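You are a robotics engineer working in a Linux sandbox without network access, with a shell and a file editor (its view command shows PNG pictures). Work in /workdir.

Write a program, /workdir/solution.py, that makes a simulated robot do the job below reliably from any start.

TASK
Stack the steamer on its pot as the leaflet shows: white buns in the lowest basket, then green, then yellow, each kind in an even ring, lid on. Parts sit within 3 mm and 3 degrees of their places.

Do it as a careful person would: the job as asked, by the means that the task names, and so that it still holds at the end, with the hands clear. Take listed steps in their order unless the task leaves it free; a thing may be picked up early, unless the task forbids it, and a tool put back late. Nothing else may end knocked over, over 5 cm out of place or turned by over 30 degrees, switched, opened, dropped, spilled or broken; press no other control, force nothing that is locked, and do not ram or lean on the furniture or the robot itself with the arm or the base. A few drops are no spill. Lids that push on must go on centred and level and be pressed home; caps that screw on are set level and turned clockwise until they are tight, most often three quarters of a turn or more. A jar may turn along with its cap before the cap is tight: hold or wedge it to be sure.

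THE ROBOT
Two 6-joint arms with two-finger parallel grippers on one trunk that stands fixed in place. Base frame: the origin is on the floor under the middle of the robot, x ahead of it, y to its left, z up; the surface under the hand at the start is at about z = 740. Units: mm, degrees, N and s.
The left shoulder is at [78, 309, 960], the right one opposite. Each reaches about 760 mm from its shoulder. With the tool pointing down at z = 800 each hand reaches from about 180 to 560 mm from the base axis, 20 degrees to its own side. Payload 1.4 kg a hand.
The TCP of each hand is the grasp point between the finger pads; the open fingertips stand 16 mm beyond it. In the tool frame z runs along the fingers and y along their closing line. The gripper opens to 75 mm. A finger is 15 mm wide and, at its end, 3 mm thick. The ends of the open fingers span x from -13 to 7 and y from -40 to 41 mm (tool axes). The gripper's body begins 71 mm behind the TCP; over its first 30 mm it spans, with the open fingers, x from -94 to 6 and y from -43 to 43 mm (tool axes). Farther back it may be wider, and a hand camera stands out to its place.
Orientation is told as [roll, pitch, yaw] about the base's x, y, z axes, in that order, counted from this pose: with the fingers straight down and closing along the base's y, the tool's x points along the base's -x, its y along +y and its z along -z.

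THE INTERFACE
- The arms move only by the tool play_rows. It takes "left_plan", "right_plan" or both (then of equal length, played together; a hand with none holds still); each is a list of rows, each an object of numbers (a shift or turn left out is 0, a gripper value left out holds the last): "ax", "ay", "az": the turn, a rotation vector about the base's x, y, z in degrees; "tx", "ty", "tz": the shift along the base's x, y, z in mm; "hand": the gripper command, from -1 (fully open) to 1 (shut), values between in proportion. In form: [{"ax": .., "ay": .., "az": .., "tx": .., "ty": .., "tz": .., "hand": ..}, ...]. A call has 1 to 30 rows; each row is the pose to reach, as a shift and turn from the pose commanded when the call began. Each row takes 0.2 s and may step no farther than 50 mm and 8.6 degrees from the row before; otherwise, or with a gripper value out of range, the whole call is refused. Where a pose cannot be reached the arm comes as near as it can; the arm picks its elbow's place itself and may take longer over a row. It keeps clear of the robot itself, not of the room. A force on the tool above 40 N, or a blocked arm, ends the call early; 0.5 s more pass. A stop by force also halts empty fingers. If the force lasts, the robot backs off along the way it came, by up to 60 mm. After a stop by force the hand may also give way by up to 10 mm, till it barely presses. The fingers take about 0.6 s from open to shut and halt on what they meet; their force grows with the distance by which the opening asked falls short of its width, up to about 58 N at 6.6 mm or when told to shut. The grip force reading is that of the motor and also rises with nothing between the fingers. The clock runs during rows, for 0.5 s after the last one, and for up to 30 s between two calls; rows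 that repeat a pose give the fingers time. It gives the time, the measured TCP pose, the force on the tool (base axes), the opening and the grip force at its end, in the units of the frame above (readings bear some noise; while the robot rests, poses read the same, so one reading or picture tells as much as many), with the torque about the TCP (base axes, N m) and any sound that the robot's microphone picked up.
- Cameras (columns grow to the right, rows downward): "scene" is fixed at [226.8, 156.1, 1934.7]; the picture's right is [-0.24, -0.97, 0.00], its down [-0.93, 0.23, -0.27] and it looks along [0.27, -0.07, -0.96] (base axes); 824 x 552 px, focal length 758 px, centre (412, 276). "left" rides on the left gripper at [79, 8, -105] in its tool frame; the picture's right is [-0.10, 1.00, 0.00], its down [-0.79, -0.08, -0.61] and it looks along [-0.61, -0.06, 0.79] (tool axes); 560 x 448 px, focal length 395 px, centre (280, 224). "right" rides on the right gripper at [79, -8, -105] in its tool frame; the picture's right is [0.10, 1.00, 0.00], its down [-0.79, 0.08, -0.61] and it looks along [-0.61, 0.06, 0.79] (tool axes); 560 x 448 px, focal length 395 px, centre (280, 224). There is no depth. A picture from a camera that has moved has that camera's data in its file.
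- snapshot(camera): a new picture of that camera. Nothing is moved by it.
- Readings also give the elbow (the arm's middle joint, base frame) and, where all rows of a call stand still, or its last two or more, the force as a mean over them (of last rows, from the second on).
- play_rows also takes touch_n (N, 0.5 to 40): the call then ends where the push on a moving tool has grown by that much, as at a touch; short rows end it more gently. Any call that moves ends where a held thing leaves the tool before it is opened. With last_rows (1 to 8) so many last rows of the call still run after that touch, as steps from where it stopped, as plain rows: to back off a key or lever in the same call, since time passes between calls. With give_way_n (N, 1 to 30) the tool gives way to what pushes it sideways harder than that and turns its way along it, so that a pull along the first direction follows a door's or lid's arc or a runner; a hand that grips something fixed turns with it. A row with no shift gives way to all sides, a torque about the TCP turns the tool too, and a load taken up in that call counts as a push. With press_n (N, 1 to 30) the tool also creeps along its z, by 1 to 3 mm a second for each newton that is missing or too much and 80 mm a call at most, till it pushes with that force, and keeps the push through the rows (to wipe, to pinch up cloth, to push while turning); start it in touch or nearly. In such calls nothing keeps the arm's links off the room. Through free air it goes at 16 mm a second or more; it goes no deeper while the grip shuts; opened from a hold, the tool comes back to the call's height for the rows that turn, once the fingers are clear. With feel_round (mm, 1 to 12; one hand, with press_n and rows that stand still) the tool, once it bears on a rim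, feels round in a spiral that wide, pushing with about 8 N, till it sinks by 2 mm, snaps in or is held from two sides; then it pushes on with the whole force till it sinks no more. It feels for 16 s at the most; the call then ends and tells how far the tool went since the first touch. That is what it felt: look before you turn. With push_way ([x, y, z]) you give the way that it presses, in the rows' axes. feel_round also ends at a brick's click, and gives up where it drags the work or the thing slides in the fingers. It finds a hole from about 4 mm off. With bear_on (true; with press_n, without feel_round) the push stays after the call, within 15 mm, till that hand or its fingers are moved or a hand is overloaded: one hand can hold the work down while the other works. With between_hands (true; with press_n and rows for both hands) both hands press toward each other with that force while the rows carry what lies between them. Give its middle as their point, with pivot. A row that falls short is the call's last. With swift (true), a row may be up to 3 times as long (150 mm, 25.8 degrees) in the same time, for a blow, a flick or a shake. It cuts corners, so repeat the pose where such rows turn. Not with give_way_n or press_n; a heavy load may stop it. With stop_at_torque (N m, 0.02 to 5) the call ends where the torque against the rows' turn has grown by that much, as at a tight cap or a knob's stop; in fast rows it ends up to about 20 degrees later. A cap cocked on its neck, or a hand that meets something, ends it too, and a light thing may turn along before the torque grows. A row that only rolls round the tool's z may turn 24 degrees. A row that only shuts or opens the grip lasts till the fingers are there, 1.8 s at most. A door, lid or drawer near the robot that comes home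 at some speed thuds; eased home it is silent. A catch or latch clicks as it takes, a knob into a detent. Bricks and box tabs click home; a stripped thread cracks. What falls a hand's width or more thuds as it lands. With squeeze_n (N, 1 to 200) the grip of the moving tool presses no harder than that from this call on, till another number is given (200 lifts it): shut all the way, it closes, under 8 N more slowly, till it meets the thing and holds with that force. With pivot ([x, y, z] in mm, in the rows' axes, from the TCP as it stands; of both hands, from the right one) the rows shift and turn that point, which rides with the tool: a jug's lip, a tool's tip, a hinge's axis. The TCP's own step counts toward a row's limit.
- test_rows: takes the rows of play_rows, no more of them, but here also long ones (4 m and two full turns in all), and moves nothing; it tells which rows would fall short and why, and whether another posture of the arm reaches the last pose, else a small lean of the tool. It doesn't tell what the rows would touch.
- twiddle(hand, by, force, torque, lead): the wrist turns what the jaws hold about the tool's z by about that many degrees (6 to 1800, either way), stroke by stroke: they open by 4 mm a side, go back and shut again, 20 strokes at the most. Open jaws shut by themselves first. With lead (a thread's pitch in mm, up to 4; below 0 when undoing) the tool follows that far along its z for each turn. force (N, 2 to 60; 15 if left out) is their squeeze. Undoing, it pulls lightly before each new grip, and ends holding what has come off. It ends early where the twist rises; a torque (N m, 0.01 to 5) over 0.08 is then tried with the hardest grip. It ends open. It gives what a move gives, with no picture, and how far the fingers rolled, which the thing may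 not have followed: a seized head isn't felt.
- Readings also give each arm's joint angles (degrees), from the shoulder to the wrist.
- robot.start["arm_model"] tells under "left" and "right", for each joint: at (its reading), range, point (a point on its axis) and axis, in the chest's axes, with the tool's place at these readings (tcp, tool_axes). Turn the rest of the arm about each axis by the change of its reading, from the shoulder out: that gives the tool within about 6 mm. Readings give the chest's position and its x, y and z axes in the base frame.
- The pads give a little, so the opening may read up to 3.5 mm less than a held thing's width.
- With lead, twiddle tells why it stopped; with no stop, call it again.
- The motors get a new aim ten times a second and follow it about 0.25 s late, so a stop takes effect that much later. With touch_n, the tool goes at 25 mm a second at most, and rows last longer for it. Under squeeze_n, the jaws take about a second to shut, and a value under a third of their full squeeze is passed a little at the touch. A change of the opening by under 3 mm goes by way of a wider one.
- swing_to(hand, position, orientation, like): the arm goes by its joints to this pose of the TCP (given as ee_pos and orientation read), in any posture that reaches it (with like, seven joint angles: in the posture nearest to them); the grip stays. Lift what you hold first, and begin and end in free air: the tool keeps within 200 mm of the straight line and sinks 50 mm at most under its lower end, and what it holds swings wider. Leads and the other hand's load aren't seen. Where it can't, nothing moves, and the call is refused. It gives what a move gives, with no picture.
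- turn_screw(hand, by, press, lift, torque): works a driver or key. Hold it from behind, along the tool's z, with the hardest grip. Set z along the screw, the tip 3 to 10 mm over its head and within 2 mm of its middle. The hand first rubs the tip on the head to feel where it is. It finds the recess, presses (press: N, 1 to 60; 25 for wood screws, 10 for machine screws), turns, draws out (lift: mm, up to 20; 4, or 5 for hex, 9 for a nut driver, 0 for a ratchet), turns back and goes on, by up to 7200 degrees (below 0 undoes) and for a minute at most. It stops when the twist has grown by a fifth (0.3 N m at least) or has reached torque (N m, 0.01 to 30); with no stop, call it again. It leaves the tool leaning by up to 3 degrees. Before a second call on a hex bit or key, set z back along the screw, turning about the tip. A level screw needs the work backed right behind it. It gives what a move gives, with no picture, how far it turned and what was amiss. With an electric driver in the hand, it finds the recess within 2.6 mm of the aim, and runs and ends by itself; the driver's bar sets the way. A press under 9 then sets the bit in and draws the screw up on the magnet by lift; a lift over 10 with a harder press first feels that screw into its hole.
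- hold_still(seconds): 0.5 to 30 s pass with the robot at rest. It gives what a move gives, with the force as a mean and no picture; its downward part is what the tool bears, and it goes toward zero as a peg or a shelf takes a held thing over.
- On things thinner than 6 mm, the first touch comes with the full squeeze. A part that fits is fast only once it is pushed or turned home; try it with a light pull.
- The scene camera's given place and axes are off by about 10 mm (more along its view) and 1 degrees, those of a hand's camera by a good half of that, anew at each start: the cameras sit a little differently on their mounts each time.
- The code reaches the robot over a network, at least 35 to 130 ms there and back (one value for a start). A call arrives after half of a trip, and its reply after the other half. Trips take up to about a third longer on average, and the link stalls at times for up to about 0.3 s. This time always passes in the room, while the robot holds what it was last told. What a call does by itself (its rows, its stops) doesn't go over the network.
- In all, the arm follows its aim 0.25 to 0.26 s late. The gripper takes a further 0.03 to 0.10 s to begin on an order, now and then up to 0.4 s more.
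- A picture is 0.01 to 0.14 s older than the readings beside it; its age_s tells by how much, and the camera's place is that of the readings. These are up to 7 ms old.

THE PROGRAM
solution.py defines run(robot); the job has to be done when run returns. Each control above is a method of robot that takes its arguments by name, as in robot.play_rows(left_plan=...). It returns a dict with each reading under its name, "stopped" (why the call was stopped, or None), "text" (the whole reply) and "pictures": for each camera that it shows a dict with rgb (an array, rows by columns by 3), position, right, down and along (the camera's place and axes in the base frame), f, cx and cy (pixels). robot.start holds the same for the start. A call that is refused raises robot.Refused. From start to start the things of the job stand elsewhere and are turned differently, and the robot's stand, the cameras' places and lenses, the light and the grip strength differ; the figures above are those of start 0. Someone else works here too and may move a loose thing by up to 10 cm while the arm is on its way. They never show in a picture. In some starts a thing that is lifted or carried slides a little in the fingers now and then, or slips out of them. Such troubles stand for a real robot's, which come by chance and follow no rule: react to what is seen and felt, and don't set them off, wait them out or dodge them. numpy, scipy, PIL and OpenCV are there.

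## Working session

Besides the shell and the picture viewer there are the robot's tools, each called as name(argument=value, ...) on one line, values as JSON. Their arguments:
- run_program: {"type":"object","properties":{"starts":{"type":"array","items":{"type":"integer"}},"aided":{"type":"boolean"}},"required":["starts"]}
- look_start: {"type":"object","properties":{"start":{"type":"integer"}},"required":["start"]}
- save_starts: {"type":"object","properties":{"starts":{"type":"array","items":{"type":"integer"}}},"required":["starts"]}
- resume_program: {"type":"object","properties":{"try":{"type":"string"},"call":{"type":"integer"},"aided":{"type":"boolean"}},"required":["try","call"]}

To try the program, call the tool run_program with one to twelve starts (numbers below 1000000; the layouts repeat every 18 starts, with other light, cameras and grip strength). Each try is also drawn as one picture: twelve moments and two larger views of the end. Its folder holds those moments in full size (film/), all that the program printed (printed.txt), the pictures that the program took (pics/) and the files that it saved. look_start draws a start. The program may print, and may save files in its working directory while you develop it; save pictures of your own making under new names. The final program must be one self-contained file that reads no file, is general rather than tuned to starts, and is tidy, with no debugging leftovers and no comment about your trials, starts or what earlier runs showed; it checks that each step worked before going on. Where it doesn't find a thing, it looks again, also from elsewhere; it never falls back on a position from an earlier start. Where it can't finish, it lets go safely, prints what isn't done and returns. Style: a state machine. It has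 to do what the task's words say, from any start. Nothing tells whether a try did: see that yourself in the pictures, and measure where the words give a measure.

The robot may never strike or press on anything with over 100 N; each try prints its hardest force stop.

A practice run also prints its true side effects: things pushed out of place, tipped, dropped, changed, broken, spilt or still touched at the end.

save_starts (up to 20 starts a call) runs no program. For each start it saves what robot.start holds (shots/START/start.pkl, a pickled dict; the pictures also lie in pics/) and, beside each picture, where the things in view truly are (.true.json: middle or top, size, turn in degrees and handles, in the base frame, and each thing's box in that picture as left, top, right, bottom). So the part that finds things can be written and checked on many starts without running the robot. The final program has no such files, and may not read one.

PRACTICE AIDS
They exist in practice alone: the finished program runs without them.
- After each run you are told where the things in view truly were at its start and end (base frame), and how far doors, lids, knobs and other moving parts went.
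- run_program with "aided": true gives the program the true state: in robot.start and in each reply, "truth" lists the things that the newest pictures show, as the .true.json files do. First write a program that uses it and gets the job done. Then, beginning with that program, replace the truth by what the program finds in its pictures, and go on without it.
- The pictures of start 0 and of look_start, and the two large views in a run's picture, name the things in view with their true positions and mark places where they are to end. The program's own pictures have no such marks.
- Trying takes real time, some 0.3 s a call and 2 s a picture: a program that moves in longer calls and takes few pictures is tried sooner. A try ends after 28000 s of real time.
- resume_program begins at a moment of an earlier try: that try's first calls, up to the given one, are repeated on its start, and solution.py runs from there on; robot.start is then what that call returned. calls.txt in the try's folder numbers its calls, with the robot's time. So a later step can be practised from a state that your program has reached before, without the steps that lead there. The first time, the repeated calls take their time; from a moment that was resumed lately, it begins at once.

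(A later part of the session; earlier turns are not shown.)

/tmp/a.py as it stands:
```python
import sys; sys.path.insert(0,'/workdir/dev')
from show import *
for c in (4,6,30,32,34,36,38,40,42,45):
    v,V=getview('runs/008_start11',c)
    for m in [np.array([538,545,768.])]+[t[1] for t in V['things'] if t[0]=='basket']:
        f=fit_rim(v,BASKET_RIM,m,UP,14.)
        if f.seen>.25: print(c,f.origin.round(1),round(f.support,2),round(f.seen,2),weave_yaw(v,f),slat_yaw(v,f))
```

```bash
cd /workdir; cat dev/src/h_job.py dev/src/z_dev.py
```

```text
# ---------------------------------------------------------------- the job

PARKING = {"left": (22.0, 280.0, 1000.0, 5.0), "right": (-22.0, 280.0, 1000.0, 5.0)}
SURVEY = ((-22, 210, 1000, -3), (-22, 370, 990, 22), (24, 300, 1000, 10), (24, 380, 990, 27), (36, 220, 1000, -3))
REACH = 760.0
# A place is first held to the narrower tolerance, and to the wider one after some tries.
BUN_TOLERANCE, CENTRE_TOLERANCE, YAW_TOLERANCE = (2.2, 2.7), (1.7, 2.5), (1.5, 2.4)
MOST_SETBACKS, MOST_TAKES = 25, 65


def widened(tolerance, retries):
    return np.interp(retries, (0, 3), tolerance)


class Goal:
    """Where a part is to go: a place that follows the stack, or a fixed one on the table."""

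    def __init__(self, kind, offset, base=None, yaw=None):
        self.kind, self.offset, self.base, self.turned = kind, np.array(offset, float), base, yaw

    @property
    def middle(self):
        return self.offset if self.base is None else self.base.middle + about(2, self.base.yaw) @ self.offset

    @property
    def yaw(self):
        return None if self.turned is None else self.base.yaw + self.turned


class Job:
    """The state machine. Each state is a method that returns the next one."""

    def __init__(self, robot):
        self.world, self.refusal = World(), robot.Refused
        self.hands = {name: Hand(robot, name, self.world.belief) for name in HANDS}
        self.hand = self.hands["left"]
        self.thing = self.goal = self.grip = self.yaw = self.last_view = self.lost_at = self.last_trouble = None
        self.setbacks, self.takes, self.bun_retries, self.seat_retries, self.sought = 0, 0, 0, 0, []
        self.stack_sighted, self.stack_lost = False, False
        # Both are (x, y, heading) in the frame of the stack's top part.
        self.pot_in_top, self.aim_off = np.zeros(3), np.zeros(3)

    def run(self):
        state = self.survey
        while state:
            dbg('STATE', state.__name__)  #DBG
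            try:
                state = state()
            except (Trouble, self.refusal, ValueError) as trouble:
                dbg('TROUBLE', trouble, '' if isinstance(trouble, Trouble) else __import__('traceback').format_exc())  #DBG
                self.setbacks, self.last_trouble = self.setbacks + 1, trouble
                state = self.recover if self.setbacks <= MOST_SETBACKS + 3 else self.give_up

    # -- moving and looking

    def use(self, name):
        """Makes a hand the working one, with the other out of its way."""
        if self.hand.name != name:
            self.park()
            self.hand = self.hands[name]

    def posture(self, swing, radius, z, lean):
        position = self.hand.kinematics.base * [1, 1, 0] + radius * heading(swing) + z * UP
        return self.hand.kinematics.angles(position, tool_axes(swing, lean))[0]

    def park(self):
        self.travel(self.posture(*PARKING[self.hand.name]))

    def travel(self, angles):
        path = None if angles is None else route(self.world, self.hand, angles)
        if path is None:
            raise Trouble("no clear way for the arm")
        if not self.hand.follow(path):
            raise Trouble("the arm was stopped on its way")

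    def travel_to(self, position, axes):
        self.travel(self.hand.model.solve(position, axes)[0])

    def view(self):
        """A picture of the working hand, in which what it holds is measured and masked."""
        view = self.last_view = self.hand.view()
        dbg_view(self, view)  #DBG
        if self.hand.hold:
            if not self.hand.holds():
                raise Trouble("the part slipped out")
            self.hand.see_hold(view)
        return view

    def look(self, wide=False, inside=False):
        """Takes a picture with the working hand; returns the things that it shows."""
        hand, world, view = self.hand, self.world, self.view()
        seen = world.see(hand, view, wide)
        if inside and 0 < world.layers <= len(LAYERS) and world.top in seen:
            seen += world.see_inside(hand, view, LAYERS[world.layers - 1][0])
        dbg_seen(self, view, seen)  #DBG
        return seen

    def look_at(self, point, distance, slant, **options):
        self.travel(viewpoint(self.world, self.hand, point, distance, slant))
        return self.look(**options)

    def lower(self, position, axes, stages, **tolerances):
        """Comes down in stages, correcting the way at each, and settles."""
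        for height in stages:
            self.hand.slide(position + height * UP, axes)
        return self.hand.settle(position, axes, **tolerances)

    def placing(self, shift, tilt=np.eye(3)):
        """The tool's pose at which the held part is at its goal, but for a shift and a tilt about its base."""
        hold, goal = self.hand.hold, self.goal
        yaw = self.yaw
        if goal.yaw is not None:
            yaw += wrap(goal.yaw - yaw, 180) + self.aim_off[2]
            shift = shift + about(2, goal.base.yaw) @ np.r_[self.aim_off[:2], 0]
        axes = tilt @ about(2, yaw) @ hold.axes.T
        return goal.middle + shift + MIDDLES[hold.kind] * (tilt @ UP - UP) - axes @ hold.middle, axes

    # -- what is to be done next

    def slots(self, share=0.5):
        """The places of the top basket's buns, that share of the way from its own frame to the pot's."""
        top = self.world.top
        kind, count, radius = LAYERS[self.world.layers - 1]
        x, y, turned = share * self.pot_in_top
        far = turned - 180 * round(top.yaw / 180)
        return [Goal(kind, radius * heading(far + 360 * k / count) + [x, y, BUN_MIDDLE - BASKET_DEPTH], top)
                for k in range(count)]

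    def next_goal(self):
        """The first place that is not filled yet and the things that may fill it."""
        world = self.world
        if world.layers:
            slots = self.slots()
            buns = world.of_kind(slots[0].kind)
            ends = np.array([[slot.middle for slot in self.slots(share)] for share in (0, 1)])
            misses = np.reshape([bun.apart(ends).max(0) for bun in buns], (-1, len(slots)))
            filling = misses < widened(BUN_TOLERANCE, self.bun_retries)
            astray = [bun for bun, fills in zip(buns, filling) if not fills.any()]
            inside = [bun for bun in astray if world.in_stack(bun.middle)]
            empty = [slot for slot, filled in zip(slots, filling.T) if not filled.any()]
            if inside and empty:
                return min(empty, key=lambda slot: inside[0].apart(slot.middle)), inside[:1]
            if empty:
                shoulder = self.hands["left"].kinematics.base
                return min(empty, key=lambda slot: np.linalg.norm(slot.middle - shoulder)), astray
        kind = "basket" if world.layers < len(LAYERS) else "lid"
        offset = np.r_[np.clip(self.pot_in_top[:2], -0.8, 0.8), MIDDLES[kind] - FOOT]
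        goal = Goal(kind, offset, world.top, 0.75 * self.pot_in_top[2])
        return goal, [thing for thing in world.of_kind(kind) if world.in_stack(thing.middle)] or world.of_kind(kind)

    def free_places(self, kind, near, without=None):
        """Places on the table or a tray with room for a part, the best for the left hand first."""
        world, radius = self.world, 17 if kind in OUTLINES else BASKET_RIM[1]
        spots = world.CELLS[::4, ::4].reshape(-1, 3)
        reach = np.linalg.norm((spots - self.hands["left"].kinematics.base)[:, :2], axis=1)
        room = np.min([other.apart(spots) - (17 if other.kind in OUTLINES else 110 if other is world.top else 72)
                       for other in world.things if other is not without], axis=0) - radius
        cost = abs(reach - 430) / 50 + np.linalg.norm(spots - near, axis=1) / 300 - np.minimum(room, 65) / 20
        places = []
        for spot in spots[room > 12][np.argsort(cost[room > 12])][:500]:
            if len(places) < 14 and all(np.hypot(*(spot - other)[:2]) > 30 for other in places):
                if world.bare(spot, radius):
                    places.append(np.r_[spot[:2], world.surface(spot)[0] + MIDDLES[kind]])
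        return places

    def relay(self, thing, goal, least):
        """A hand, a grip and a free place from where the left hand can take the thing on."""
        for place in self.free_places(thing.kind, thing.middle, thing):
            for hand in sorted(self.hands.values(), key=lambda hand: thing.apart(hand.kinematics.base)):
                grip = plan_grip(self.world, hand, thing, thing.middle, place, None, least)
                if grip and plan_grip(self.world, self.hands["left"], thing, place, goal.middle, goal.yaw, least):
                    return hand.name, grip, Goal(thing.kind, place)
        return None

    # -- states

    def survey(self):
        """Looks over the table with both hands."""
        world, views = self.world, []
        for name in reversed(HANDS):
            self.hand = self.hands[name]
            self.park()
        for name, side in zip(HANDS, (-1, 1)):
            self.use(name)
            for swing, *rest in SURVEY if name == "left" else SURVEY[::-1]:
                self.travel(self.posture(side * swing, *rest))
                view = self.hand.view(calibrating=True)
                dbg_view(self, view)  #DBG
                seen = world.see(self.hand, view, wide=True)
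                dbg_seen(self, view, seen)  #DBG
                views.append((self.hand, self.hand.angles, view))
        for hand, angles, view in views:
            view.position, view.axes = hand.camera(angles)
        world.map_surfaces([view for _, _, view in views])
        for thing in world.things:
            if thing.kind != "pot":
                thing.stands_at(*world.surface(thing.middle))
        dbg_world(self)  #DBG
        return self.choose

    def measure_pot(self):
        """Takes the pot's place and the line of its handles from near by."""
        self.use("left")
        pot = self.world.of_kind("pot")[0]
        pot.plain_headings = 0
        for slant, enough in ((28, 2), (36, 2), (20, 2), (44, 1)):
            self.look_at(pot.middle - 45 * heading(wrap(pot.yaw, 180)), 240, slant, wide=slant == 20)
            if pot.plain_headings >= enough:
                self.world.top = pot
                dbg_hook(self)  #DBG
                return self.choose
        self.world.things.remove(pot)
        raise Trouble("the pot and its handles do not show")

    def choose(self):
        """Picks the next part, the hand and the grip."""
        world, left = self.world, self.hands["left"]
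        if self.setbacks > MOST_SETBACKS or self.takes > MOST_TAKES:
            return self.give_up
        if self.stack_lost:
            return self.find_stack
        if set(world.missing()) - set(self.sought):
            return self.search
        if world.top is None and world.of_kind("pot"):
            return self.measure_pot
        if world.top and world.top.kind == "lid":
            return self.finish
        goal, things = self.next_goal() if world.top else (None, [])
        things.sort(key=lambda thing: thing.apart(left.kinematics.base) * (-1 if thing.kind in OUTLINES else 1))
        for least in (2.5, 1.0, -0.5):
            for thing in things:
                grip = plan_grip(world, left, thing, thing.middle, goal.middle, goal.yaw, least)
                if grip:
                    return self._chosen(thing, "left", grip, goal)
            for thing in things[::-1]:
                relay = None if world.in_stack(thing.middle) else self.relay(thing, goal, least)
                if relay:
                    return self._chosen(thing, *relay)
        world.things = [thing for thing in world.things if thing not in things]
        self.sought = []
        raise Trouble("the next part is not found or cannot be gripped")

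    def _chosen(self, thing, name, grip, goal):
        self.use(name)
        self.thing, self.grip, self.goal = thing, grip, goal
        self.takes += 1
        self.bun_retries += thing.kind in OUTLINES and self.world.in_stack(thing.middle)
        dbg('CHOSEN', name, thing.kind, thing.middle.round(1), 'tool', tool_text(grip[1]), 'goal', goal.middle.round(1), goal.yaw)  #DBG
        return self.take

    def take(self):
        """Looks at the chosen part from just above it, grips it and lifts it."""
        hand, world, thing, (offset, axes) = self.hand, self.world, self.thing, self.grip
        kind, planned, planned_yaw = thing.kind, thing.middle, thing.yaw
        rise = rise_at(world, kind, planned) + (0 if kind in OUTLINES else 20)
        thing.failed_grips.append(axes)
        hand.grip(opening_at(world, kind, planned))
        self.travel_to(planned + offset + rise * UP, axes)
        if thing not in self.look(inside=world.in_stack(planned)):
            return self.inspect
        if thing.apart(planned) > 6 or (kind in RIMS and abs(wrap(thing.yaw - planned_yaw, 180)) > 3):
            thing.failed_grips.clear()
            return self.choose
        self.lower(thing.middle + offset, axes, (rise / 2, 8), across=1.0)
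        dbg_pose(self, 'before grip')  #DBG
        hand.grip(0, squeeze_n=SQUEEZE[kind])
        hand.take_hold(thing)
        dbg_pose(self, 'gripped')  #DBG
        world.things.remove(thing)
        position, axes = hand.pose
        hand.slide(position + rise_at(world, kind, planned) * UP, axes)
        self.stack_sighted = False
        if not hand.holds():
            raise Trouble("the part is not in the hand")
        if kind in RIMS:
            self.view()
        return self.sight_stack if kind in RIMS and self.goal.base else self.carry

    def inspect(self):
        """Looks from farther off for a part that was not where it should be."""
        thing = self.thing
        self.hand.grip(75)
        if thing not in self.look_at(thing.middle, 280, 25, wide=thing.kind in RIMS,
                                     inside=self.world.in_stack(thing.middle)):
            self.world.things.remove(thing)
        raise Trouble("the part was not where it had been seen")

    def over_goal(self):
        """Settles how the held part is to be turned; returns the tool's pose above its place."""
        self.yaw = plan_set_down(self.world, self.hand, self.goal.middle, self.goal.yaw)
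        if self.yaw is None:
            raise Trouble("the part cannot be set down as it is held")
        return self.placing(rise_at(self.world, self.goal.kind, self.goal.middle) * UP)

    def sight_stack(self):
        """Looks past the held part at the top of the stack, from near its place or else from farther off."""
        for up in (0, 100):
            angles = peep(self.world, self.hand, self.last_view, *self.over_goal(), up)
            if angles is not None:
                self.travel(angles)
                if self.world.top in self.look(wide=up > 0, inside=up > 0):
                    self.stack_sighted = True
                    return self.carry
        self.stack_lost = True
        raise Trouble("the stack is not in its place")

    def find_stack(self):
        """Looks for the top of the stack with an empty hand."""
        top = self.world.top
        self.use("left")
        self.hand.grip(75)
        for distance, slant in ((260, 15), (340, 25), (400, 35)):
            if top in self.look_at(top.middle, distance, slant, wide=True, inside=True):
                self.stack_lost = False
                return self.choose
        raise Trouble("the stack does not show")

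    def carry(self):
        """Brings the held part over its place and looks at both."""
        goal = self.goal
        self.travel_to(*self.over_goal())
        seen = self.look()
        if goal.base and not (goal.base in seen or self.stack_sighted):
            return self.sight_stack
        return self.seat if goal.base and goal.kind in RIMS else self.set_down

    def set_down(self):
        """Lowers the held part till it nearly stands."""
        rise = rise_at(self.world, self.goal.kind, self.goal.middle)
        error = self.lower(*self.placing(1.0 * UP), (rise / 2, 8), point=self.hand.hold.middle,
                           across=0.6, up=0.9, tries=10)
        dbg_pose(self, 'set down', error.round(1))  #DBG
        return self.release

    def seat(self):
        """Dips one side of a part's foot into the rim below, moves it home and levels it."""
        hand, hold = self.hand, self.hand.hold
        # Moves across the arm's reach keep their height best.
        away = unit((self.goal.middle - self.placing(0)[0]) * [1, 1, 0] if hold.kind == "basket"
                    else np.cross(self.goal.middle - hand.kinematics.base, UP))

        def dipped(tilt, forward, gap):
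            lift = BASKET_RIM[1] * np.sin(np.radians(tilt)) + gap
            return self.placing(forward * away + lift * UP, turn(tilt * np.cross(UP, away)))

        for beyond in (0.7, 2.0, 3.3):
            position, foot = self.placing(0)[0], hold.middle - MIDDLES[hold.kind] * hold.axes[:, 2]
            hand.settle(*dipped(6, -3.5, FOOT + 2), point=foot, across=0.7, up=1.5, tries=4)
            dbg_pose(self, 'above seat')  #DBG
            for stage in ((6, -3.5, 0), (6, beyond, 0), (3, beyond, 0)):
                hand.slide(*dipped(*stage))
            for _ in range(3):
                hand.slide(*dipped(0, beyond, -1.5))
                high = hand.pose[0][2] - position[2]
                if high < 1.5 or hand.lag() > 7:
                    break
            dbg_pose(self, 'pressed', (hand.pose[0] - position).round(1))  #DBG
            if high < 2.5:
                error = hand.settle(*self.placing(2 * UP), point=foot, across=0.45, up=1.2, tries=5)
                dbg_pose(self, 'seated', error.round(1))  #DBG
                return self.release
            hand.slide(*dipped(0, 0, FOOT + 10))
            self.view()
        raise Trouble("the part does not sink into the rim")

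    def release(self):
        """Opens the fingers a little and draws them up."""
        hand, world, goal, hold = self.hand, self.world, self.goal, self.hand.hold
        position, axes = hand.pose
        hand.grip(OPEN_TO_LEAVE[goal.kind])
        dbg_pose(self, 'released')  #DBG
        hand.hold = None
        self.thing = world.add(goal.kind, position + axes @ hold.middle)
        self.thing.suppose(position + axes @ hold.middle, bearing(axes @ hold.axes[:, 0]))
        if goal.kind in OUTLINES or not goal.base:
            self.thing.stands_at(*world.surface(goal.middle))
        hand.slide(position + 12 * UP, axes, 6)
        hand.slide(position + rise_at(world, goal.kind, goal.middle) * UP, axes)
        if goal.base is None:
            return self.choose
        return self.check_buns if goal.kind in OUTLINES else self.check_seat

    def check_buns(self):
        """Looks into the top basket till every bun in it has shown."""
        world = self.world
        self.hand.grip(75)
        unseen = [bun for bun in world.of_kind(self.goal.kind) if world.in_stack(bun.middle)]
        for bun in unseen:
            world.belief.loosen(bun.indices[:2], 1.0)
        for distance, slant in ((240, 18), (280, 6), (260, 26)):
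            seen = self.look_at(world.top.middle - 30 * UP, distance, slant, wide=slant < 10, inside=True)
            dbg('CHECK', self.goal.kind, [(t.middle - min((s.middle for s in self.slots()), key=t.apart)).round(1).tolist() for t in seen if t.kind == self.goal.kind and world.in_stack(t.middle)])  #DBG
            unseen = [bun for bun in unseen if bun not in seen]
            if not unseen:
                return self.choose
        dbg('UNSEEN', [b.middle.round(1) for b in unseen])  #DBG
        world.things = [thing for thing in world.things if thing not in unseen]
        raise Trouble("a bun does not show in the basket")

    def check_seat(self):
        """Looks whether the part just put on the stack lies level, centred and in line."""
        world, thing, goal, below = self.world, self.thing, self.goal, self.world.top
        self.hand.grip(75)
        with world.leaving_out(below):
            seen = any(thing in self.look_at(thing.middle - 10 * UP, distance, slant, wide=slant > 25)
                       and thing.plain_headings for distance, slant in ((215, 20), (250, 10), (300, 30)))
        turned = wrap(thing.yaw - below.yaw - self.pot_in_top[2], 180)
        pot = below.middle + about(2, below.yaw) @ np.r_[self.pot_in_top[:2], 0]
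        dbg('CHECK', goal.kind, seen, (thing.middle - goal.middle).round(1), 'from pot', (thing.middle - pot)[:2].round(1), round(turned, 1), thing.axis.round(3))  #DBG
        if not (seen and thing.axis[2] == 1 and abs(thing.middle[2] - goal.middle[2]) < 2.5
                and thing.apart(goal.middle) < 5):
            raise Trouble("the part does not sit in the rim")
        if (abs(turned) > widened(YAW_TOLERANCE, self.seat_retries)
                or thing.apart(pot) > widened(CENTRE_TOLERANCE, self.seat_retries)):
            miss = np.r_[((thing.middle - goal.middle) @ about(2, below.yaw))[:2], wrap(thing.yaw - goal.yaw, 180)]
            self.aim_off = np.clip(self.aim_off - 0.6 * miss, -1.5, 1.5)
            self.seat_retries += 1
            raise Trouble("the part does not sit true on the stack")
        self.pot_in_top = np.r_[((pot - thing.middle) @ about(2, thing.yaw))[:2], -turned]
        self.aim_off, self.bun_retries, self.seat_retries = np.zeros(3), 0, 0
        world.pile_on(thing)
        return self.choose

    def search(self):
        """Looks for missing parts: in the stack, and then over the table, from where one was lost."""
        world = self.world
        spots = world.CELLS[::10, ::10].reshape(-1, 3)
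        away = np.stack([np.linalg.norm((spots - self.hands[name].kinematics.base)[:, :2], axis=1) for name in HANDS])
        left_over = (away.min(0) < REACH) & (spots[:, 0] > 170)
        if world.layers:
            self.use("left")
            self.hand.grip(75)
            self.look_at(world.top.middle - 30 * UP, 260, 15, wide=True, inside=True)
        near = self.hand.pose[0] if self.lost_at is None else self.lost_at
        while world.missing() and left_over.any():
            other_hand = away[HANDS.index(self.hand.name)] > 600
            index = np.argmin(np.linalg.norm(spots - near, axis=1) + 150 * other_hand + 9999 * ~left_over)
            self.use(HANDS[np.argmin(away[:, index])] if other_hand[index] else self.hand.name)
            self.hand.grip(75)
            angles = viewpoint(world, self.hand, spots[index], 340, 15)
            if angles is not None:
                self.travel(angles)
                self.look(wide=any(kind in RIMS for kind in world.missing()))
                left_over &= ~world.shows(self.last_view, spots)
            left_over &= np.linalg.norm(spots - spots[index], axis=1) > 60
        self.sought, self.lost_at = world.missing(), None
        return self.choose

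    def recover(self):
        """Lifts the hand clear after a setback and has it put aside what it still holds."""
        hand, world = self.hand, self.world
        position, axes = hand.pose
        hand.slide(position + 15 * UP, axes)
        dbg_after(self)  #DBG
        if hand.hold and not hand.holds():
            hand.hold, self.lost_at = None, position
        if not hand.hold:
            return self.choose
        for place in self.free_places(hand.hold.kind, position):
            if plan_set_down(world, hand, place, None) is not None:
                self.goal = Goal(hand.hold.kind, place)
                return self.carry
        return self.give_up

    def give_up(self):
        """Lets go of what is held on whatever lies under it, and tells what is left to do."""
        hand, world = self.hand, self.world
        with suppress(Trouble, self.refusal):
            position, axes = hand.pose
            if hand.hold:
                lowest = (position + hand.hold.points() @ axes.T)[:, 2].min()
                hand.slide(position + (TABLE_Z - lowest) * UP, axes, 5, touch_n=8)
                hand.grip(OPEN_TO_TAKE[hand.hold.kind])
                hand.hold = None
                hand.slide(hand.pose[0] + 50 * UP, axes)
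            self.park()
        steps = [step for kind, _, _ in LAYERS for step in (f"the basket for the {kind} buns", f"the {kind} buns")]
        done = max(2 * world.layers - 1, 0)
        print(f"Not done: {', '.join(steps[done:] + ['the lid'])}. Last trouble: {self.last_trouble}.")
        return None

    def finish(self):
        self.park()
        print("The steamer is stacked and filled.")
        return None


def run(robot):
    robot = dbg_robot(robot)  #DBG
    Job(robot).run()


# ---- development only
import pickle as _pickle, time as _time
_LOG = open('debug.txt', 'w'); _CALLS = [0, 0.0, None]; _N = [0]
_NM = {'white': 'pork bun', 'green': 'spinach bun', 'yellow': 'open dumpling', 'pot': 'steamer pot', 'basket': 'bamboo basket', 'lid': 'bamboo lid'}
def dbg(*a):
    print('[%d %.0f %.0f]' % (_CALLS[0], _CALLS[1], _time.process_time()), *a, file=_LOG, flush=True)
def tool_text(axes):
    z, y, x = Rotation.from_matrix(axes @ TOOL_DOWN).as_euler('ZYX', degrees=True)
    return '(%.0f %.0f %.0f)' % (z, -y, x)
class _Robot:
    def __init__(s, r): s.r = r; s.start = r.start; s.Refused = r.Refused; s.f = open('calls.pkl', 'wb'); _pickle.dump(('start', {}, _plain(r.start)), s.f)
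    def __getattr__(s, n):
        def call(**k):
            o = getattr(s.r, n)(**k); _CALLS[0] += 1; _CALLS[1] = o.get('t', _CALLS[1]); _CALLS[2] = o.get('truth', _CALLS[2])
            if 't' in o: _CALLS[3:] = [o]
            if o.get('sound') or 'ound' in o.get('text', ''): dbg('SOUND', [l for l in o['text'].splitlines() if 'ound' in l])
            _pickle.dump((n, k, _plain(o)), s.f); s.f.flush(); return o
        return call
def _plain(o):
    o = dict(o)
    if 'pictures' in o: o['pictures'] = {c: {k: v for k, v in p.items() if k != 'rgb'} for c, p in o['pictures'].items()}
    return o
def dbg_robot(r): return _Robot(r)
_VIEWS = open('views.pkl', 'wb')
def dbg_view(job, view):
    h = job.hand; _N[0] += 1
    _pickle.dump(dict(call=_CALLS[0], hand=h.name, f=view.f, position=view.position, axes=view.axes, grey=view.grey, width=h.width, angles=h.angles, pose=h.pose, mount=h.mount,
        hold=h.hold and dict(h.hold.__dict__), things=[(t.kind, t.middle, t.yaw, t.axis, t is job.world.top) for t in job.world.things], truth=_CALLS[2]), _VIEWS); _VIEWS.flush()
    job._before = h.pose
def dbg_seen(job, view, seen):
    p, R = job.hand.pose
    dbg(' look', job.hand.name, p.round(0), tool_text(R), 'jump', (p - job._before[0]).round(1), rotvec_of(R @ job._before[1].T).round(1), ''.join(t.kind[0] for t in seen))
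    if _CALLS[2]:
        E = []
        for t in seen:
            c = [np.r_[x['centre'][:2], x['foot_top_z'][0] + MIDDLES[t.kind], x['yaw']] for x in _CALLS[2] if x['name'] == _NM[t.kind]]
            if c:
                c = min(c, key=lambda c: np.linalg.norm(c[:3] - t.middle))
                if np.linalg.norm(c[:3] - t.middle) < 40 and job.world.in_stack(t.middle): E.append((t.kind[0], c.tolist(), (t.middle - c[:3]).round(1).tolist()) + ((round(float(wrap(t.yaw - c[3] - 90, 180)), 1),) if t.kind not in OUTLINES else ()))
        if E: dbg('   truth', *E)
def dbg_pose(job, tag, *more):
    h = job.hand; p, R = h.pose; o = _CALLS[3]
    dbg('  ' + tag, p.round(1), tool_text(R), 'w', h.width, o[h.name + '_gripper_force'], 'F', o[h.name + '_wrist_force'], 'lag', (h.commanded[0] - h.read[0]).round(1), *more, *([('held', (p + R @ h.hold.middle).round(1).tolist())] if h.hold else []))
def dbg_world(job):
    for t in job.world.things: dbg('  thing', t.kind, t.middle.round(1), round(t.yaw, 1))
    dbg('  trays', [(c.round(0).tolist(), round(bearing(m[:, 0]))) for c, m in job.world.trays])
    for h in job.hands.values(): dbg('  errors', h.name, job.world.belief.mean[h.model.indices].round(1).tolist(), h.mount[0].round(1), h.mount_support)
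    _pickle.dump(dict(mean=job.world.belief.mean, cov=job.world.belief.cov, things=[(t.kind, t.indices) for t in job.world.things], trays=job.world.trays, table=job.world.table, mounts={n: h.mount for n, h in job.hands.items()}), open('world.pkl', 'wb'))
def dbg_hook(job): pass
def dbg_after(job): pass
```

```bash
cd /workdir; cat dev/lib.py dev/show.py dev/log.sh dev/part.sh dev/build.py; head -30 dev/t9.py dev/t10.py dev/t11.py; ls -la --time-style=full-iso runs/013_start19 runs/013_start20 runs/013_start26 | head -60
```

```text
import sys,glob,json,pickle,numpy as np,os
from PIL import Image
def load(upto='y'):
    src=''.join(open(f).read() for f in sorted(glob.glob('/workdir/dev/src/[a-%s]_*.py'%upto)))
    src=''.join(l for l in src.splitlines(True) if '#DBG' not in l)
    g={}; exec(compile(src,'sol','exec'),g); return g
def pic(path):
    j=json.load(open(path[:-4]+'.json')); j['rgb']=np.array(Image.open(path).convert('RGB')); return j
def unpickle(p):
    out=[];f=open(p,'rb')
    while True:
        try: out.append(pickle.load(f))
        except EOFError: return out
def sub(name,a,b,n=1):
    p='/workdir/dev/src/'+name; s=open(p).read(); assert s.count(a)>=1,(name,a); assert n==0 or s.count(a)==1,('many',name,a); open(p,'w').write(s.replace(a,b))
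"""python3 dev/show.py run cols scale call call ... : pictures with the believed things drawn"""
import sys; sys.path.insert(0,'/workdir/dev')
from lib import *
from mont import mont
import cv2
G=load(); globals().update({k:v for k,v in G.items() if k[0]!='_'})
def files(folder):
    calls=unpickle(folder+'/calls.pkl')
    fs=sorted((f for f in glob.glob(folder+'/pics/*.png') if not os.path.basename(f).startswith('000')),key=lambda f:int(os.path.basename(f).split('_')[0]))
    return dict(zip([i for i,c in enumerate(calls) if c[0]=='snapshot'],fs))
def getview(folder,call,mask=True):
    F=files(folder); V={v['call']:v for v in unpickle(folder+'/views.pkl')}[call]
    v=View(pic(F[call]),V['grey']); v.position,v.axes=V['position'],V['axes']
    if mask: v.hide(*[V['pose'][0]+h@V['pose'][1].T for h in hand_hulls(V['width'])])
    return v,V
def dots(im,px,col,r=1):
    for p in px:
        if abs(p).max()<5000: cv2.circle(im,(int(p[0]*16),int(p[1]*16)),r*16,col,-1,cv2.LINE_AA,4)
def draw(folder,call,marks=True):
    v,V=getview(folder,call); im=v.rgb.astype(np.uint8).copy()
    T=list(V['things'])
    if V['hold']: T.append((V['hold']['kind'],V['pose'][0]+V['pose'][1]@V['hold']['middle'],0,V['pose'][1]@V['hold']['axes'][:,2],False))
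    for k,m,y,a,st in T if marks else []:
        f=Fit(m,a)
        if (m-v.position)@v.axes[:,2]<20: continue
        if k in OUTLINES: dots(im,v.project(bun_contour(v,k,f,24)[0]),(255,0,0))
        else:
            for r in RIMS.get(k,(70,)):
                P=circle(v,f,r)[0]; dots(im,v.project(P[(P-v.position)@v.axes[:,2]>5]),(0,0,255))
    cv2.putText(im,str(call),(5,20),0,0.7,(255,0,0),2)
    return im
if __name__=='__main__':
    a=[x for x in sys.argv[4:] if x!='raw']
    mont([draw(sys.argv[1],int(c),'raw' not in sys.argv) for c in a],'/tmp/m.png',int(sys.argv[2]),float(sys.argv[3]))
#!/bin/bash
# brief log
grep -E "CHOSEN|TROUBLE|CUT|CHECK|moved|turned|UNSEEN|route score|STATE (search|give|insp|fin)" runs/$1/debug.txt | cut -c1-${2:-170}
#!/bin/bash
# dev/part.sh run from to [width]
grep '^\[' runs/$1/debug.txt | awk -F'[][ ]' -v a=$2 -v b=$3 '$2>=a && $2<=b' | grep -v "STATE" | sed -E 's/ +/ /g' | cut -c1-${4:-200}
import sys,glob,os
os.chdir('/workdir')
final='final' in sys.argv
src=''.join(open(f).read() for f in sorted(glob.glob('dev/src/[a-y]_*.py')))
if final: src=''.join(l for l in src.splitlines(True) if '#DBG' not in l)
else:
    src+=open('dev/src/z_dev.py').read()
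    for a in sys.argv[1:]: src+='\n'+open(a).read()
open('solution.py','w').write(src);compile(src,'solution.py','exec');print(len(src.splitlines()),'lines')
==> dev/t9.py <==
import sys; sys.path.insert(0,'/workdir/dev')
from show import *
np.set_printoptions(precision=1,suppress=True,linewidth=200)
D=[]
for F in ('runs/010_start11','runs/011_start11','runs/011_start4','runs/011_start6'):
    VV=unpickle(F+'/views.pkl')
    for a,b in zip(VV,VV[1:]):
        if b['hold'] and not a['hold'] and b['hold']['kind']=='basket':
            v,V=getview(F,b['call']); v.position,v.axes=V['mount']; D.append((F,b['call'],v,V['hold']))
pickle.dump([(F,c) for F,c,_,_ in D],open('/tmp/held.pkl','wb'))
def fit_held2(view, middle, axis, rings, sd=(2,0.7,2), tilt=2.0):
    count = 120
    def contour(fit):
        return [np.concatenate(parts) for parts in zip(*(circle(view, fit, *ring, count) for ring in rings))]
    points, ring = contour(Fit(middle, axis))[0], np.repeat(np.arange(len(rings)), count)
    radial = np.cross(np.cross(axis, points - middle), axis)
    facing = (unit(radial) * unit(view.position - points)).sum(1) > 0.05
    used = ((ring < 2) | facing) & ((points - view.position) @ view.axes[:, 2] > 20)
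    polarity = np.where(ring == 0, 1, -1 * ((ring == 1) & facing))[used]
    f=fit_edges(view, Fit(middle, axis), lambda fit: [part[used] for part in contour(fit)],
                     lambda pixels, normals, reach: colour_edge(view, pixels, normals, reach, polarity),
                     (14, 10, 6, 4, 3, 2.5), sd, tilt)
    return f
if __name__=='__main__':
  for name,rings in (('48',[(64,0),(70,0),(70,-48)]),('47',[(64,0),(70,0),(70,-47)]),('46',[(64,0),(70,0),(70,-46)]),('rim',[(64,0),(70,0)])):
    R=[]
    for F,c,v,H in D:
        f=fit_held2(v,H['middle'],H['axes'][:,2],rings); s=np.sign(H['middle'][1])
        d=(f.origin-H['middle']); hz=H['axes'][:,2]; fwd=unit(np.cross([0,1,0],hz))
        R.append(np.r_[d@fwd,d[1]*s,d@hz,np.degrees((f.axis-hz)@fwd),np.degrees(f.axis-hz)[1]*s,f.support*10,s])

==> dev/t10.py <==
import sys; sys.path.insert(0,'/workdir/dev')
from show import *
np.set_printoptions(precision=1,suppress=True,linewidth=200)
D=[]
for F in ('runs/009_start11','runs/010_start11','runs/011_start11','runs/011_start4','runs/011_start6'):
    VV=unpickle(F+'/views.pkl')
    for i,(a,b) in enumerate(zip(VV,VV[1:])):
        if a['hold'] and not b['hold'] and a['hold']['kind']=='basket':
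            j=i
            while VV[j-1]['hold']: j-=1
            v,V=getview(F,a['call']); v.position,v.axes=V['mount']
            top=[t for t in V['things'] if t[4]][0]
            T=[t for t in V['truth'] if t['name'] in('bamboo basket','steamer pot') and np.hypot(*(np.array(t['centre'][:2])-top[1][:2]))<25]
            T.sort(key=lambda t:t['centre'][2]); 
            true=np.array(T[-1]['centre'])-np.r_[T[-2]['centre'][:2],T[-2]['centre'][2]+(27 if 'basket' in T[-2]['name'] else 38)]
            D.append((v,V,VV[j]['hold'],top,true,T[-1]['yaw']-T[-2]['yaw']))
def held(view, middle, axis, rings, sd=(2,0.7,2), tilt=2.0,reaches=(14, 10, 6, 4, 3, 2.5)):
    """rings: radius,height,side(1 facing,-1 away,0 both),polarity"""
    count = 120
    def contour(fit):
        return [np.concatenate(parts) for parts in zip(*(circle(view, fit, *ring[:2], count) for ring in rings))]
    points = contour(Fit(middle, axis))[0]; side,pol=np.repeat(np.array(rings)[:,2:],count,0).T
    radial = np.cross(np.cross(axis, points - middle), axis)
    facing = (unit(radial) * unit(view.position - points)).sum(1) - 0.05
    used = (facing*side>=0) & ((points - view.position) @ view.axes[:, 2] > 20)
    return fit_edges(view, Fit(middle, axis), lambda fit: [part[used] for part in contour(fit)],
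                     lambda pixels, normals, reach: colour_edge(view, pixels, normals, reach, pol[used]), reaches, sd, tilt)
def test(name,rings,show=False,**k):
    R=[]
    for v,V,H0,top,true,ty in D:

==> dev/t11.py <==
import sys; sys.path.insert(0,'/workdir/dev')
from show import *
np.set_printoptions(precision=1,suppress=True,linewidth=200)
F='runs/011_start6'; ims=[]
for V in unpickle(F+'/views.pkl'):
    H=V['hold']
    if H and H['kind']=='lid':
        v,V=getview(F,V['call']); v.position,v.axes=V['mount']
        ax=H['axes'][:,2]; m=H['middle'].copy(); m[1]=-(23*ax)[1]
        f=fit_held(v,'lid',m,ax)
        lev=tilt_to(f.axis); y=weave_yaw(v,f); 
        print(V['call'],m,f.origin,np.degrees(f.axis-ax),round(f.support,2),round(f.seen,2),None if y is None else round(wrap(y-bearing(H['axes'][:,0]@lev),180),1))
        im=v.rgb.astype(np.uint8).copy()
        for r,h in((64,0),(70,-.8),(70,-16.2)): dots(im,v.project(circle(v,f,r,h)[0]),(0,0,255))
        ims.append(im)
mont(ims[:6],'/tmp/m.png',3,1.0)
runs/013_start19:
total 3224
drwxr-xr-x  4 agent agent    4096 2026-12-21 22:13:21.666179898 +0000 .
drwxr-xr-x 21 agent agent    4096 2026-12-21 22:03:32.810155218 +0000 ..
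-rw-r--r--  1 agent agent  910142 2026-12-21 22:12:45.666178390 +0000 calls.pkl
-rw-r--r--  1 agent agent    4760 1970-01-01 00:00:00.000000000 +0000 calls.txt
-rw-r--r--  1 agent agent   32465 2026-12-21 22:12:39.302178123 +0000 debug.txt
drwxr-xr-x  2 agent agent    4096 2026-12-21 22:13:21.594179895 +0000 film
-rw-r--r--  1 agent agent 1288785 1970-01-01 00:00:00.000000000 +0000 film.png
drwxr-xr-x  2 agent agent    4096 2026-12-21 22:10:42.254682278 +0000 pics
-rw-r--r--  1 agent agent     171 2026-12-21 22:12:45.666178390 +0000 printed.txt
-rw-r--r--  1 agent agent  105497 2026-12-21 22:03:31.290641480 +0000 solution.py
-rw-r--r--  1 agent agent  161361 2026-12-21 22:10:42.286173219 +0000 views.pkl
-rw-r--r--  1 agent agent  750374 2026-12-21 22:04:43.345596269 +0000 world.pkl

runs/013_start20:
total 5640
drwxr-xr-x  4 agent agent    4096 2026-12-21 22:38:50.850243990 +0000 .
drwxr-xr-x 21 agent agent    4096 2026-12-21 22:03:32.810155218 +0000 ..
-rw-r--r--  1 agent agent 2660421 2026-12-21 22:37:44.966241229 +0000 calls.pkl
-rw-r--r--  1 agent agent   14943 1970-01-01 00:00:00.000000000 +0000 calls.txt
-rw-r--r--  1 agent agent   70028 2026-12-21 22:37:40.002641330 +0000 debug.txt
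drwxr-xr-x  2 agent agent    4096 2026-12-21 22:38:50.714243984 +0000 film
-rw-r--r--  1 agent agent 1333430 1970-01-01 00:00:00.000000000 +0000 film.png
drwxr-xr-x  2 agent agent   12288 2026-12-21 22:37:25.332303791 +0000 pics
-rw-r--r--  1 agent agent     194 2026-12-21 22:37:44.970241229 +0000 printed.txt
-rw-r--r--  1 agent agent  105497 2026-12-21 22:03:32.821928251 +0000 solution.py
-rw-r--r--  1 agent agent  766945 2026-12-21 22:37:25.370240407 +0000 views.pkl
-rw-r--r--  1 agent agent  766376 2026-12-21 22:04:42.857638473 +0000 world.pkl

runs/013_start26:
total 5244
drwxr-xr-x  4 agent agent    4096 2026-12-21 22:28:06.914217001 +0000 .
drwxr-xr-x 21 agent agent    4096 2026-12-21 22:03:32.810155218 +0000 ..
-rw-r--r--  1 agent agent 2220119 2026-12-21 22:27:08.398214549 +0000 calls.pkl
-rw-r--r--  1 agent agent   12133 1970-01-01 00:00:00.000000000 +0000 calls.txt
-rw-r--r--  1 agent agent   51528 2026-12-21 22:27:01.630214265 +0000 debug.txt
drwxr-xr-x  2 agent agent    4096 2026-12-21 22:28:06.782216996 +0000 film
-rw-r--r--  1 agent agent 1487896 1970-01-01 00:00:00.000000000 +0000 film.png
drwxr-xr-x  2 agent agent   12288 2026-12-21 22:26:41.090545301 +0000 pics
-rw-r--r--  1 agent agent     171 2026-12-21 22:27:08.398214549 +0000 printed.txt
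-rw-r--r--  1 agent agent  105497 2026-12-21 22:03:32.790564823 +0000 solution.py
-rw-r--r--  1 agent agent  670588 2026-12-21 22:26:41.138213406 +0000 views.pkl
-rw-r--r--  1 agent agent  766376 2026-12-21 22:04:42.954457733 +0000 world.pkl
```

View /workdir/start0/pics/000_scene.png

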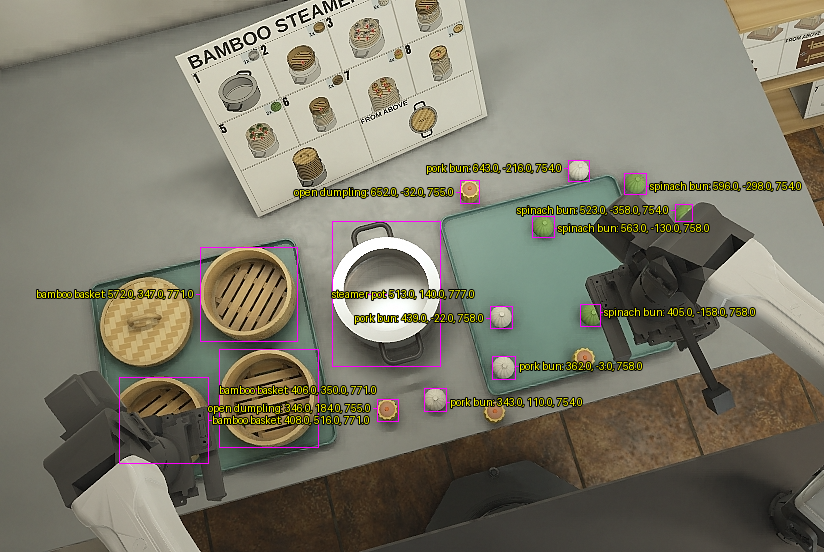

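```bash
cd /workdir; for r in 013_start19 013_start20 013_start26 012_start7 012_start8; do echo $r; grep '^\[' runs/$r/debug.txt | tail -1 | cut -c1-100; ls runs/$r/pics/*.png | wc -l; stat -c '%y' runs/$r/solution.py runs/$r/debug.txt; done; nproc; free -m; dev/log.sh 013_start20 150
```

```text
013_start19
[225 348 77] STATE give_up
38
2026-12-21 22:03:31.290641480 +0000
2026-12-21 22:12:39.302178123 +0000
013_start20
[689 1203 432] STATE give_up
167
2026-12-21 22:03:32.821928251 +0000
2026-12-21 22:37:40.002641330 +0000
013_start26
[565 899 158] STATE give_up
147
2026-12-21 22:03:32.790564823 +0000
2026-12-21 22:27:01.630214265 +0000
012_start7
[727 1032 109] STATE finish
103
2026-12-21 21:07:05.034619433 +0000
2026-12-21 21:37:44.886090341 +0000
012_start8
[333 496 167] STATE give_up
142
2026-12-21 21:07:04.038405199 +0000
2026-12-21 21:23:27.214054394 +0000
2
               total        used        free      shared  buff/cache   available
Mem:            3987         266        3823          13          42        3720
Swap:              0           0           0
[30 55 22] CHOSEN left basket [346.5 430.6 797.7] tool (6 20 0) goal [475.8 231.5 861.9] -2.494904528279413
[61 100 32] CHECK basket True [-0.1  0.3 -0.4] from pot [-0.1  0.3] -0.2 [0. 0. 1.]
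[61 100 35] CHOSEN left white [411.6  84.3 757.7] tool (-48 5 0) goal [446.  255.  831.6] None
[82 132 37] CHECK white [[0.4, 1.0, 0.3]]
[82 132 38] CHOSEN left white [597.1  36.1 753.3] tool (-12 40 -7) goal [443.7 209.8 831.4] None
[107 167 42] CHECK white [[-0.2, 0.1, 0.2], [-1.9, -2.5, -0.0]]
[107 167 43] CHOSEN left white [442.3 208.  831.5] tool (42 5 7) goal [444.2 210.5 831.5] None
[131 199 46] CHECK white [[-0.1, 0.4, 0.7], [-0.5, 0.4, 0.2]]
[131 199 47] CHOSEN left white [ 437.5 -288.2  753.1] tool (-72 53 7) goal [489.8 266.9 831.5] None
[160 240 50] CHECK white [[-0.1, 0.4, 0.7], [-0.5, 2.4, 0.2], [-0.5, 0.2, 0.4]]
[160 240 51] CHOSEN left white [489.4 268.9 831.6] tool (54 40 7) goal [489.9 266.5 831.4] None
[188 274 53] CHECK white [[-2.1, -0.5, 0.2], [-0.0, 0.1, 0.8], [-0.4, 0.7, 0.8]]
[188 274 54] CHOSEN left white [254.2 -26.9 753.1] tool (0 40 0) goal [486.5 194.  831.3] None
[189 277 55]   route score -18.22931069915421
[189 277 55] TROUBLE no clear way for the arm 
[190 279 56] CHOSEN left white [254.2 -26.9 753.1] tool (-168 -10 0) goal [486.5 194.  831.3] None
[191 281 57]   route score -6.936171265118787
[193 290 57] CUT left None t: 289.9
[193 290 57] TROUBLE the arm was stopped on its way 
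[194 291 58] CHOSEN left white [254.2 -26.9 753.1] tool (6 5 -7) goal [486.5 194.  831.3] None
[214 320 60] CHECK white [[-2.5, -0.4, 0.4], [-0.1, 0.3, 1.0], [-0.4, 0.3, 1.0], [1.2, 3.4, 0.6]]
[214 320 62] CHOSEN left white [487.5 265.6 831.6] tool (48 40 -0) goal [490.  266.1 831.2] None
[238 350 64] CHECK white [[0.7, 1.9, 0.2], [-0.0, 0.0, 1.0], [-0.5, 0.4, 1.3], [1.2, 3.5, 1.0]]
[238 350 66] CHOSEN left white [487.6 196.8 832.1] tool (-48 40 0) goal [486.4 193.3 831.1] None
[270 389 68] CHECK white [[-0.8, 0.6, 1.0], [-0.3, -1.1, 0.1], [0.1, 0.8, 1.0], [1.0, 2.2, 0.3]]
[270 389 75] TROUBLE the next part is not found or cannot be gripped 
[271 397 75] STATE search
[274 399 83] TROUBLE the next part is not found or cannot be gripped 
[275 408 83] STATE search
[278 410 86] CHOSEN left white [490.9 268.4 831.9] tool (54 40 7) goal [490.1 265.9 831.1] None
[302 448 89] CHECK white [[-0.5, 2.5, 0.2], [-0.1, 0.2, 1.2], [-0.6, 0.7, 1.2], [0.4, -0.7, 0.9]]
[302 448 96] TROUBLE the next part is not found or cannot be gripped 
[303 457 96] STATE search
[321 478 107] TROUBLE the next part is not found or cannot be gripped 
[322 485 107] STATE search
[400 612 139] TROUBLE the next part is not found or cannot be gripped 
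[401 624 139] STATE search
[407 632 141]    moved basket [476.5 230.1 861. ] [477.4 231.8 861. ]
[407 632 151] TROUBLE the next part is not found or cannot be gripped 
[408 643 151] STATE search
[411 646 153]    moved basket [476.5 230.2 861. ] [476.1 228.  860.2]
[414 650 164] TROUBLE the next part is not found or cannot be gripped 
[415 662 164] STATE search
[421 669 177] TROUBLE the next part is not found or cannot be gripped 
[422 681 177] STATE search
[425 683 178]    moved basket [476.5 230.4 860.9] [476.4 228.4 860. ]
[428 688 179]    moved basket [476.5 229.9 860.9] [477.1 232.  861.1]
[428 688 188] TROUBLE the next part is not found or cannot be gripped 
[429 698 188] STATE search
[435 705 199] TROUBLE the next part is not found or cannot be gripped 
[436 715 199] STATE search
[439 717 201]    moved basket [476.6 230.3 860.8] [476.2 228.4 860.4]
[442 722 201]    moved basket [476.5 229.8 860.8] [476.9 232.  860.4]
[442 722 209] TROUBLE the next part is not found or cannot be gripped 
[443 731 209] STATE search
[455 745 221] TROUBLE the next part is not found or cannot be gripped 
[456 754 221] STATE search
[468 769 234] TROUBLE the next part is not found or cannot be gripped 
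[469 778 234] STATE search
[481 793 245] TROUBLE the next part is not found or cannot be gripped 
[482 801 246] STATE search
[494 815 257] TROUBLE the next part is not found or cannot be gripped 
[495 824 257] STATE search
[507 839 264] CHOSEN left white [489.5 267.9 833.2] tool (54 40 7) goal [490.5 265.4 830.7] None
[530 871 267] CHECK white [[-0.3, 0.2, 2.1], [0.7, 1.7, 0.2], [-0.7, 0.5, 1.8], [0.0, -0.4, 2.4]]
[530 871 276] TROUBLE the next part is not found or cannot be gripped 
[531 882 276] STATE search
[549 904 295] TROUBLE the next part is not found or cannot be gripped 
[550 918 295] STATE search
[565 938 325] TROUBLE the next part is not found or cannot be gripped 
[566 963 325] STATE search
[629 1070 363] TROUBLE the next part is not found or cannot be gripped 
[630 1083 363] STATE search
[636 1090 377] TROUBLE the next part is not found or cannot be gripped 
[637 1103 377] STATE search
[643 1110 379]    moved basket [476.6 229.7 860.7] [476.9 231.7 860.4]
[649 1118 392] TROUBLE the next part is not found or cannot be gripped 
[650 1130 392] STATE search
[662 1144 408] TROUBLE the next part is not found or cannot be gripped 
[663 1156 408] STATE search
[675 1171 420] TROUBLE the next part is not found or cannot be gripped 
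[676 1180 420] STATE search
[688 1194 432] TROUBLE the next part is not found or cannot be gripped 
[689 1203 432] STATE give_up
```

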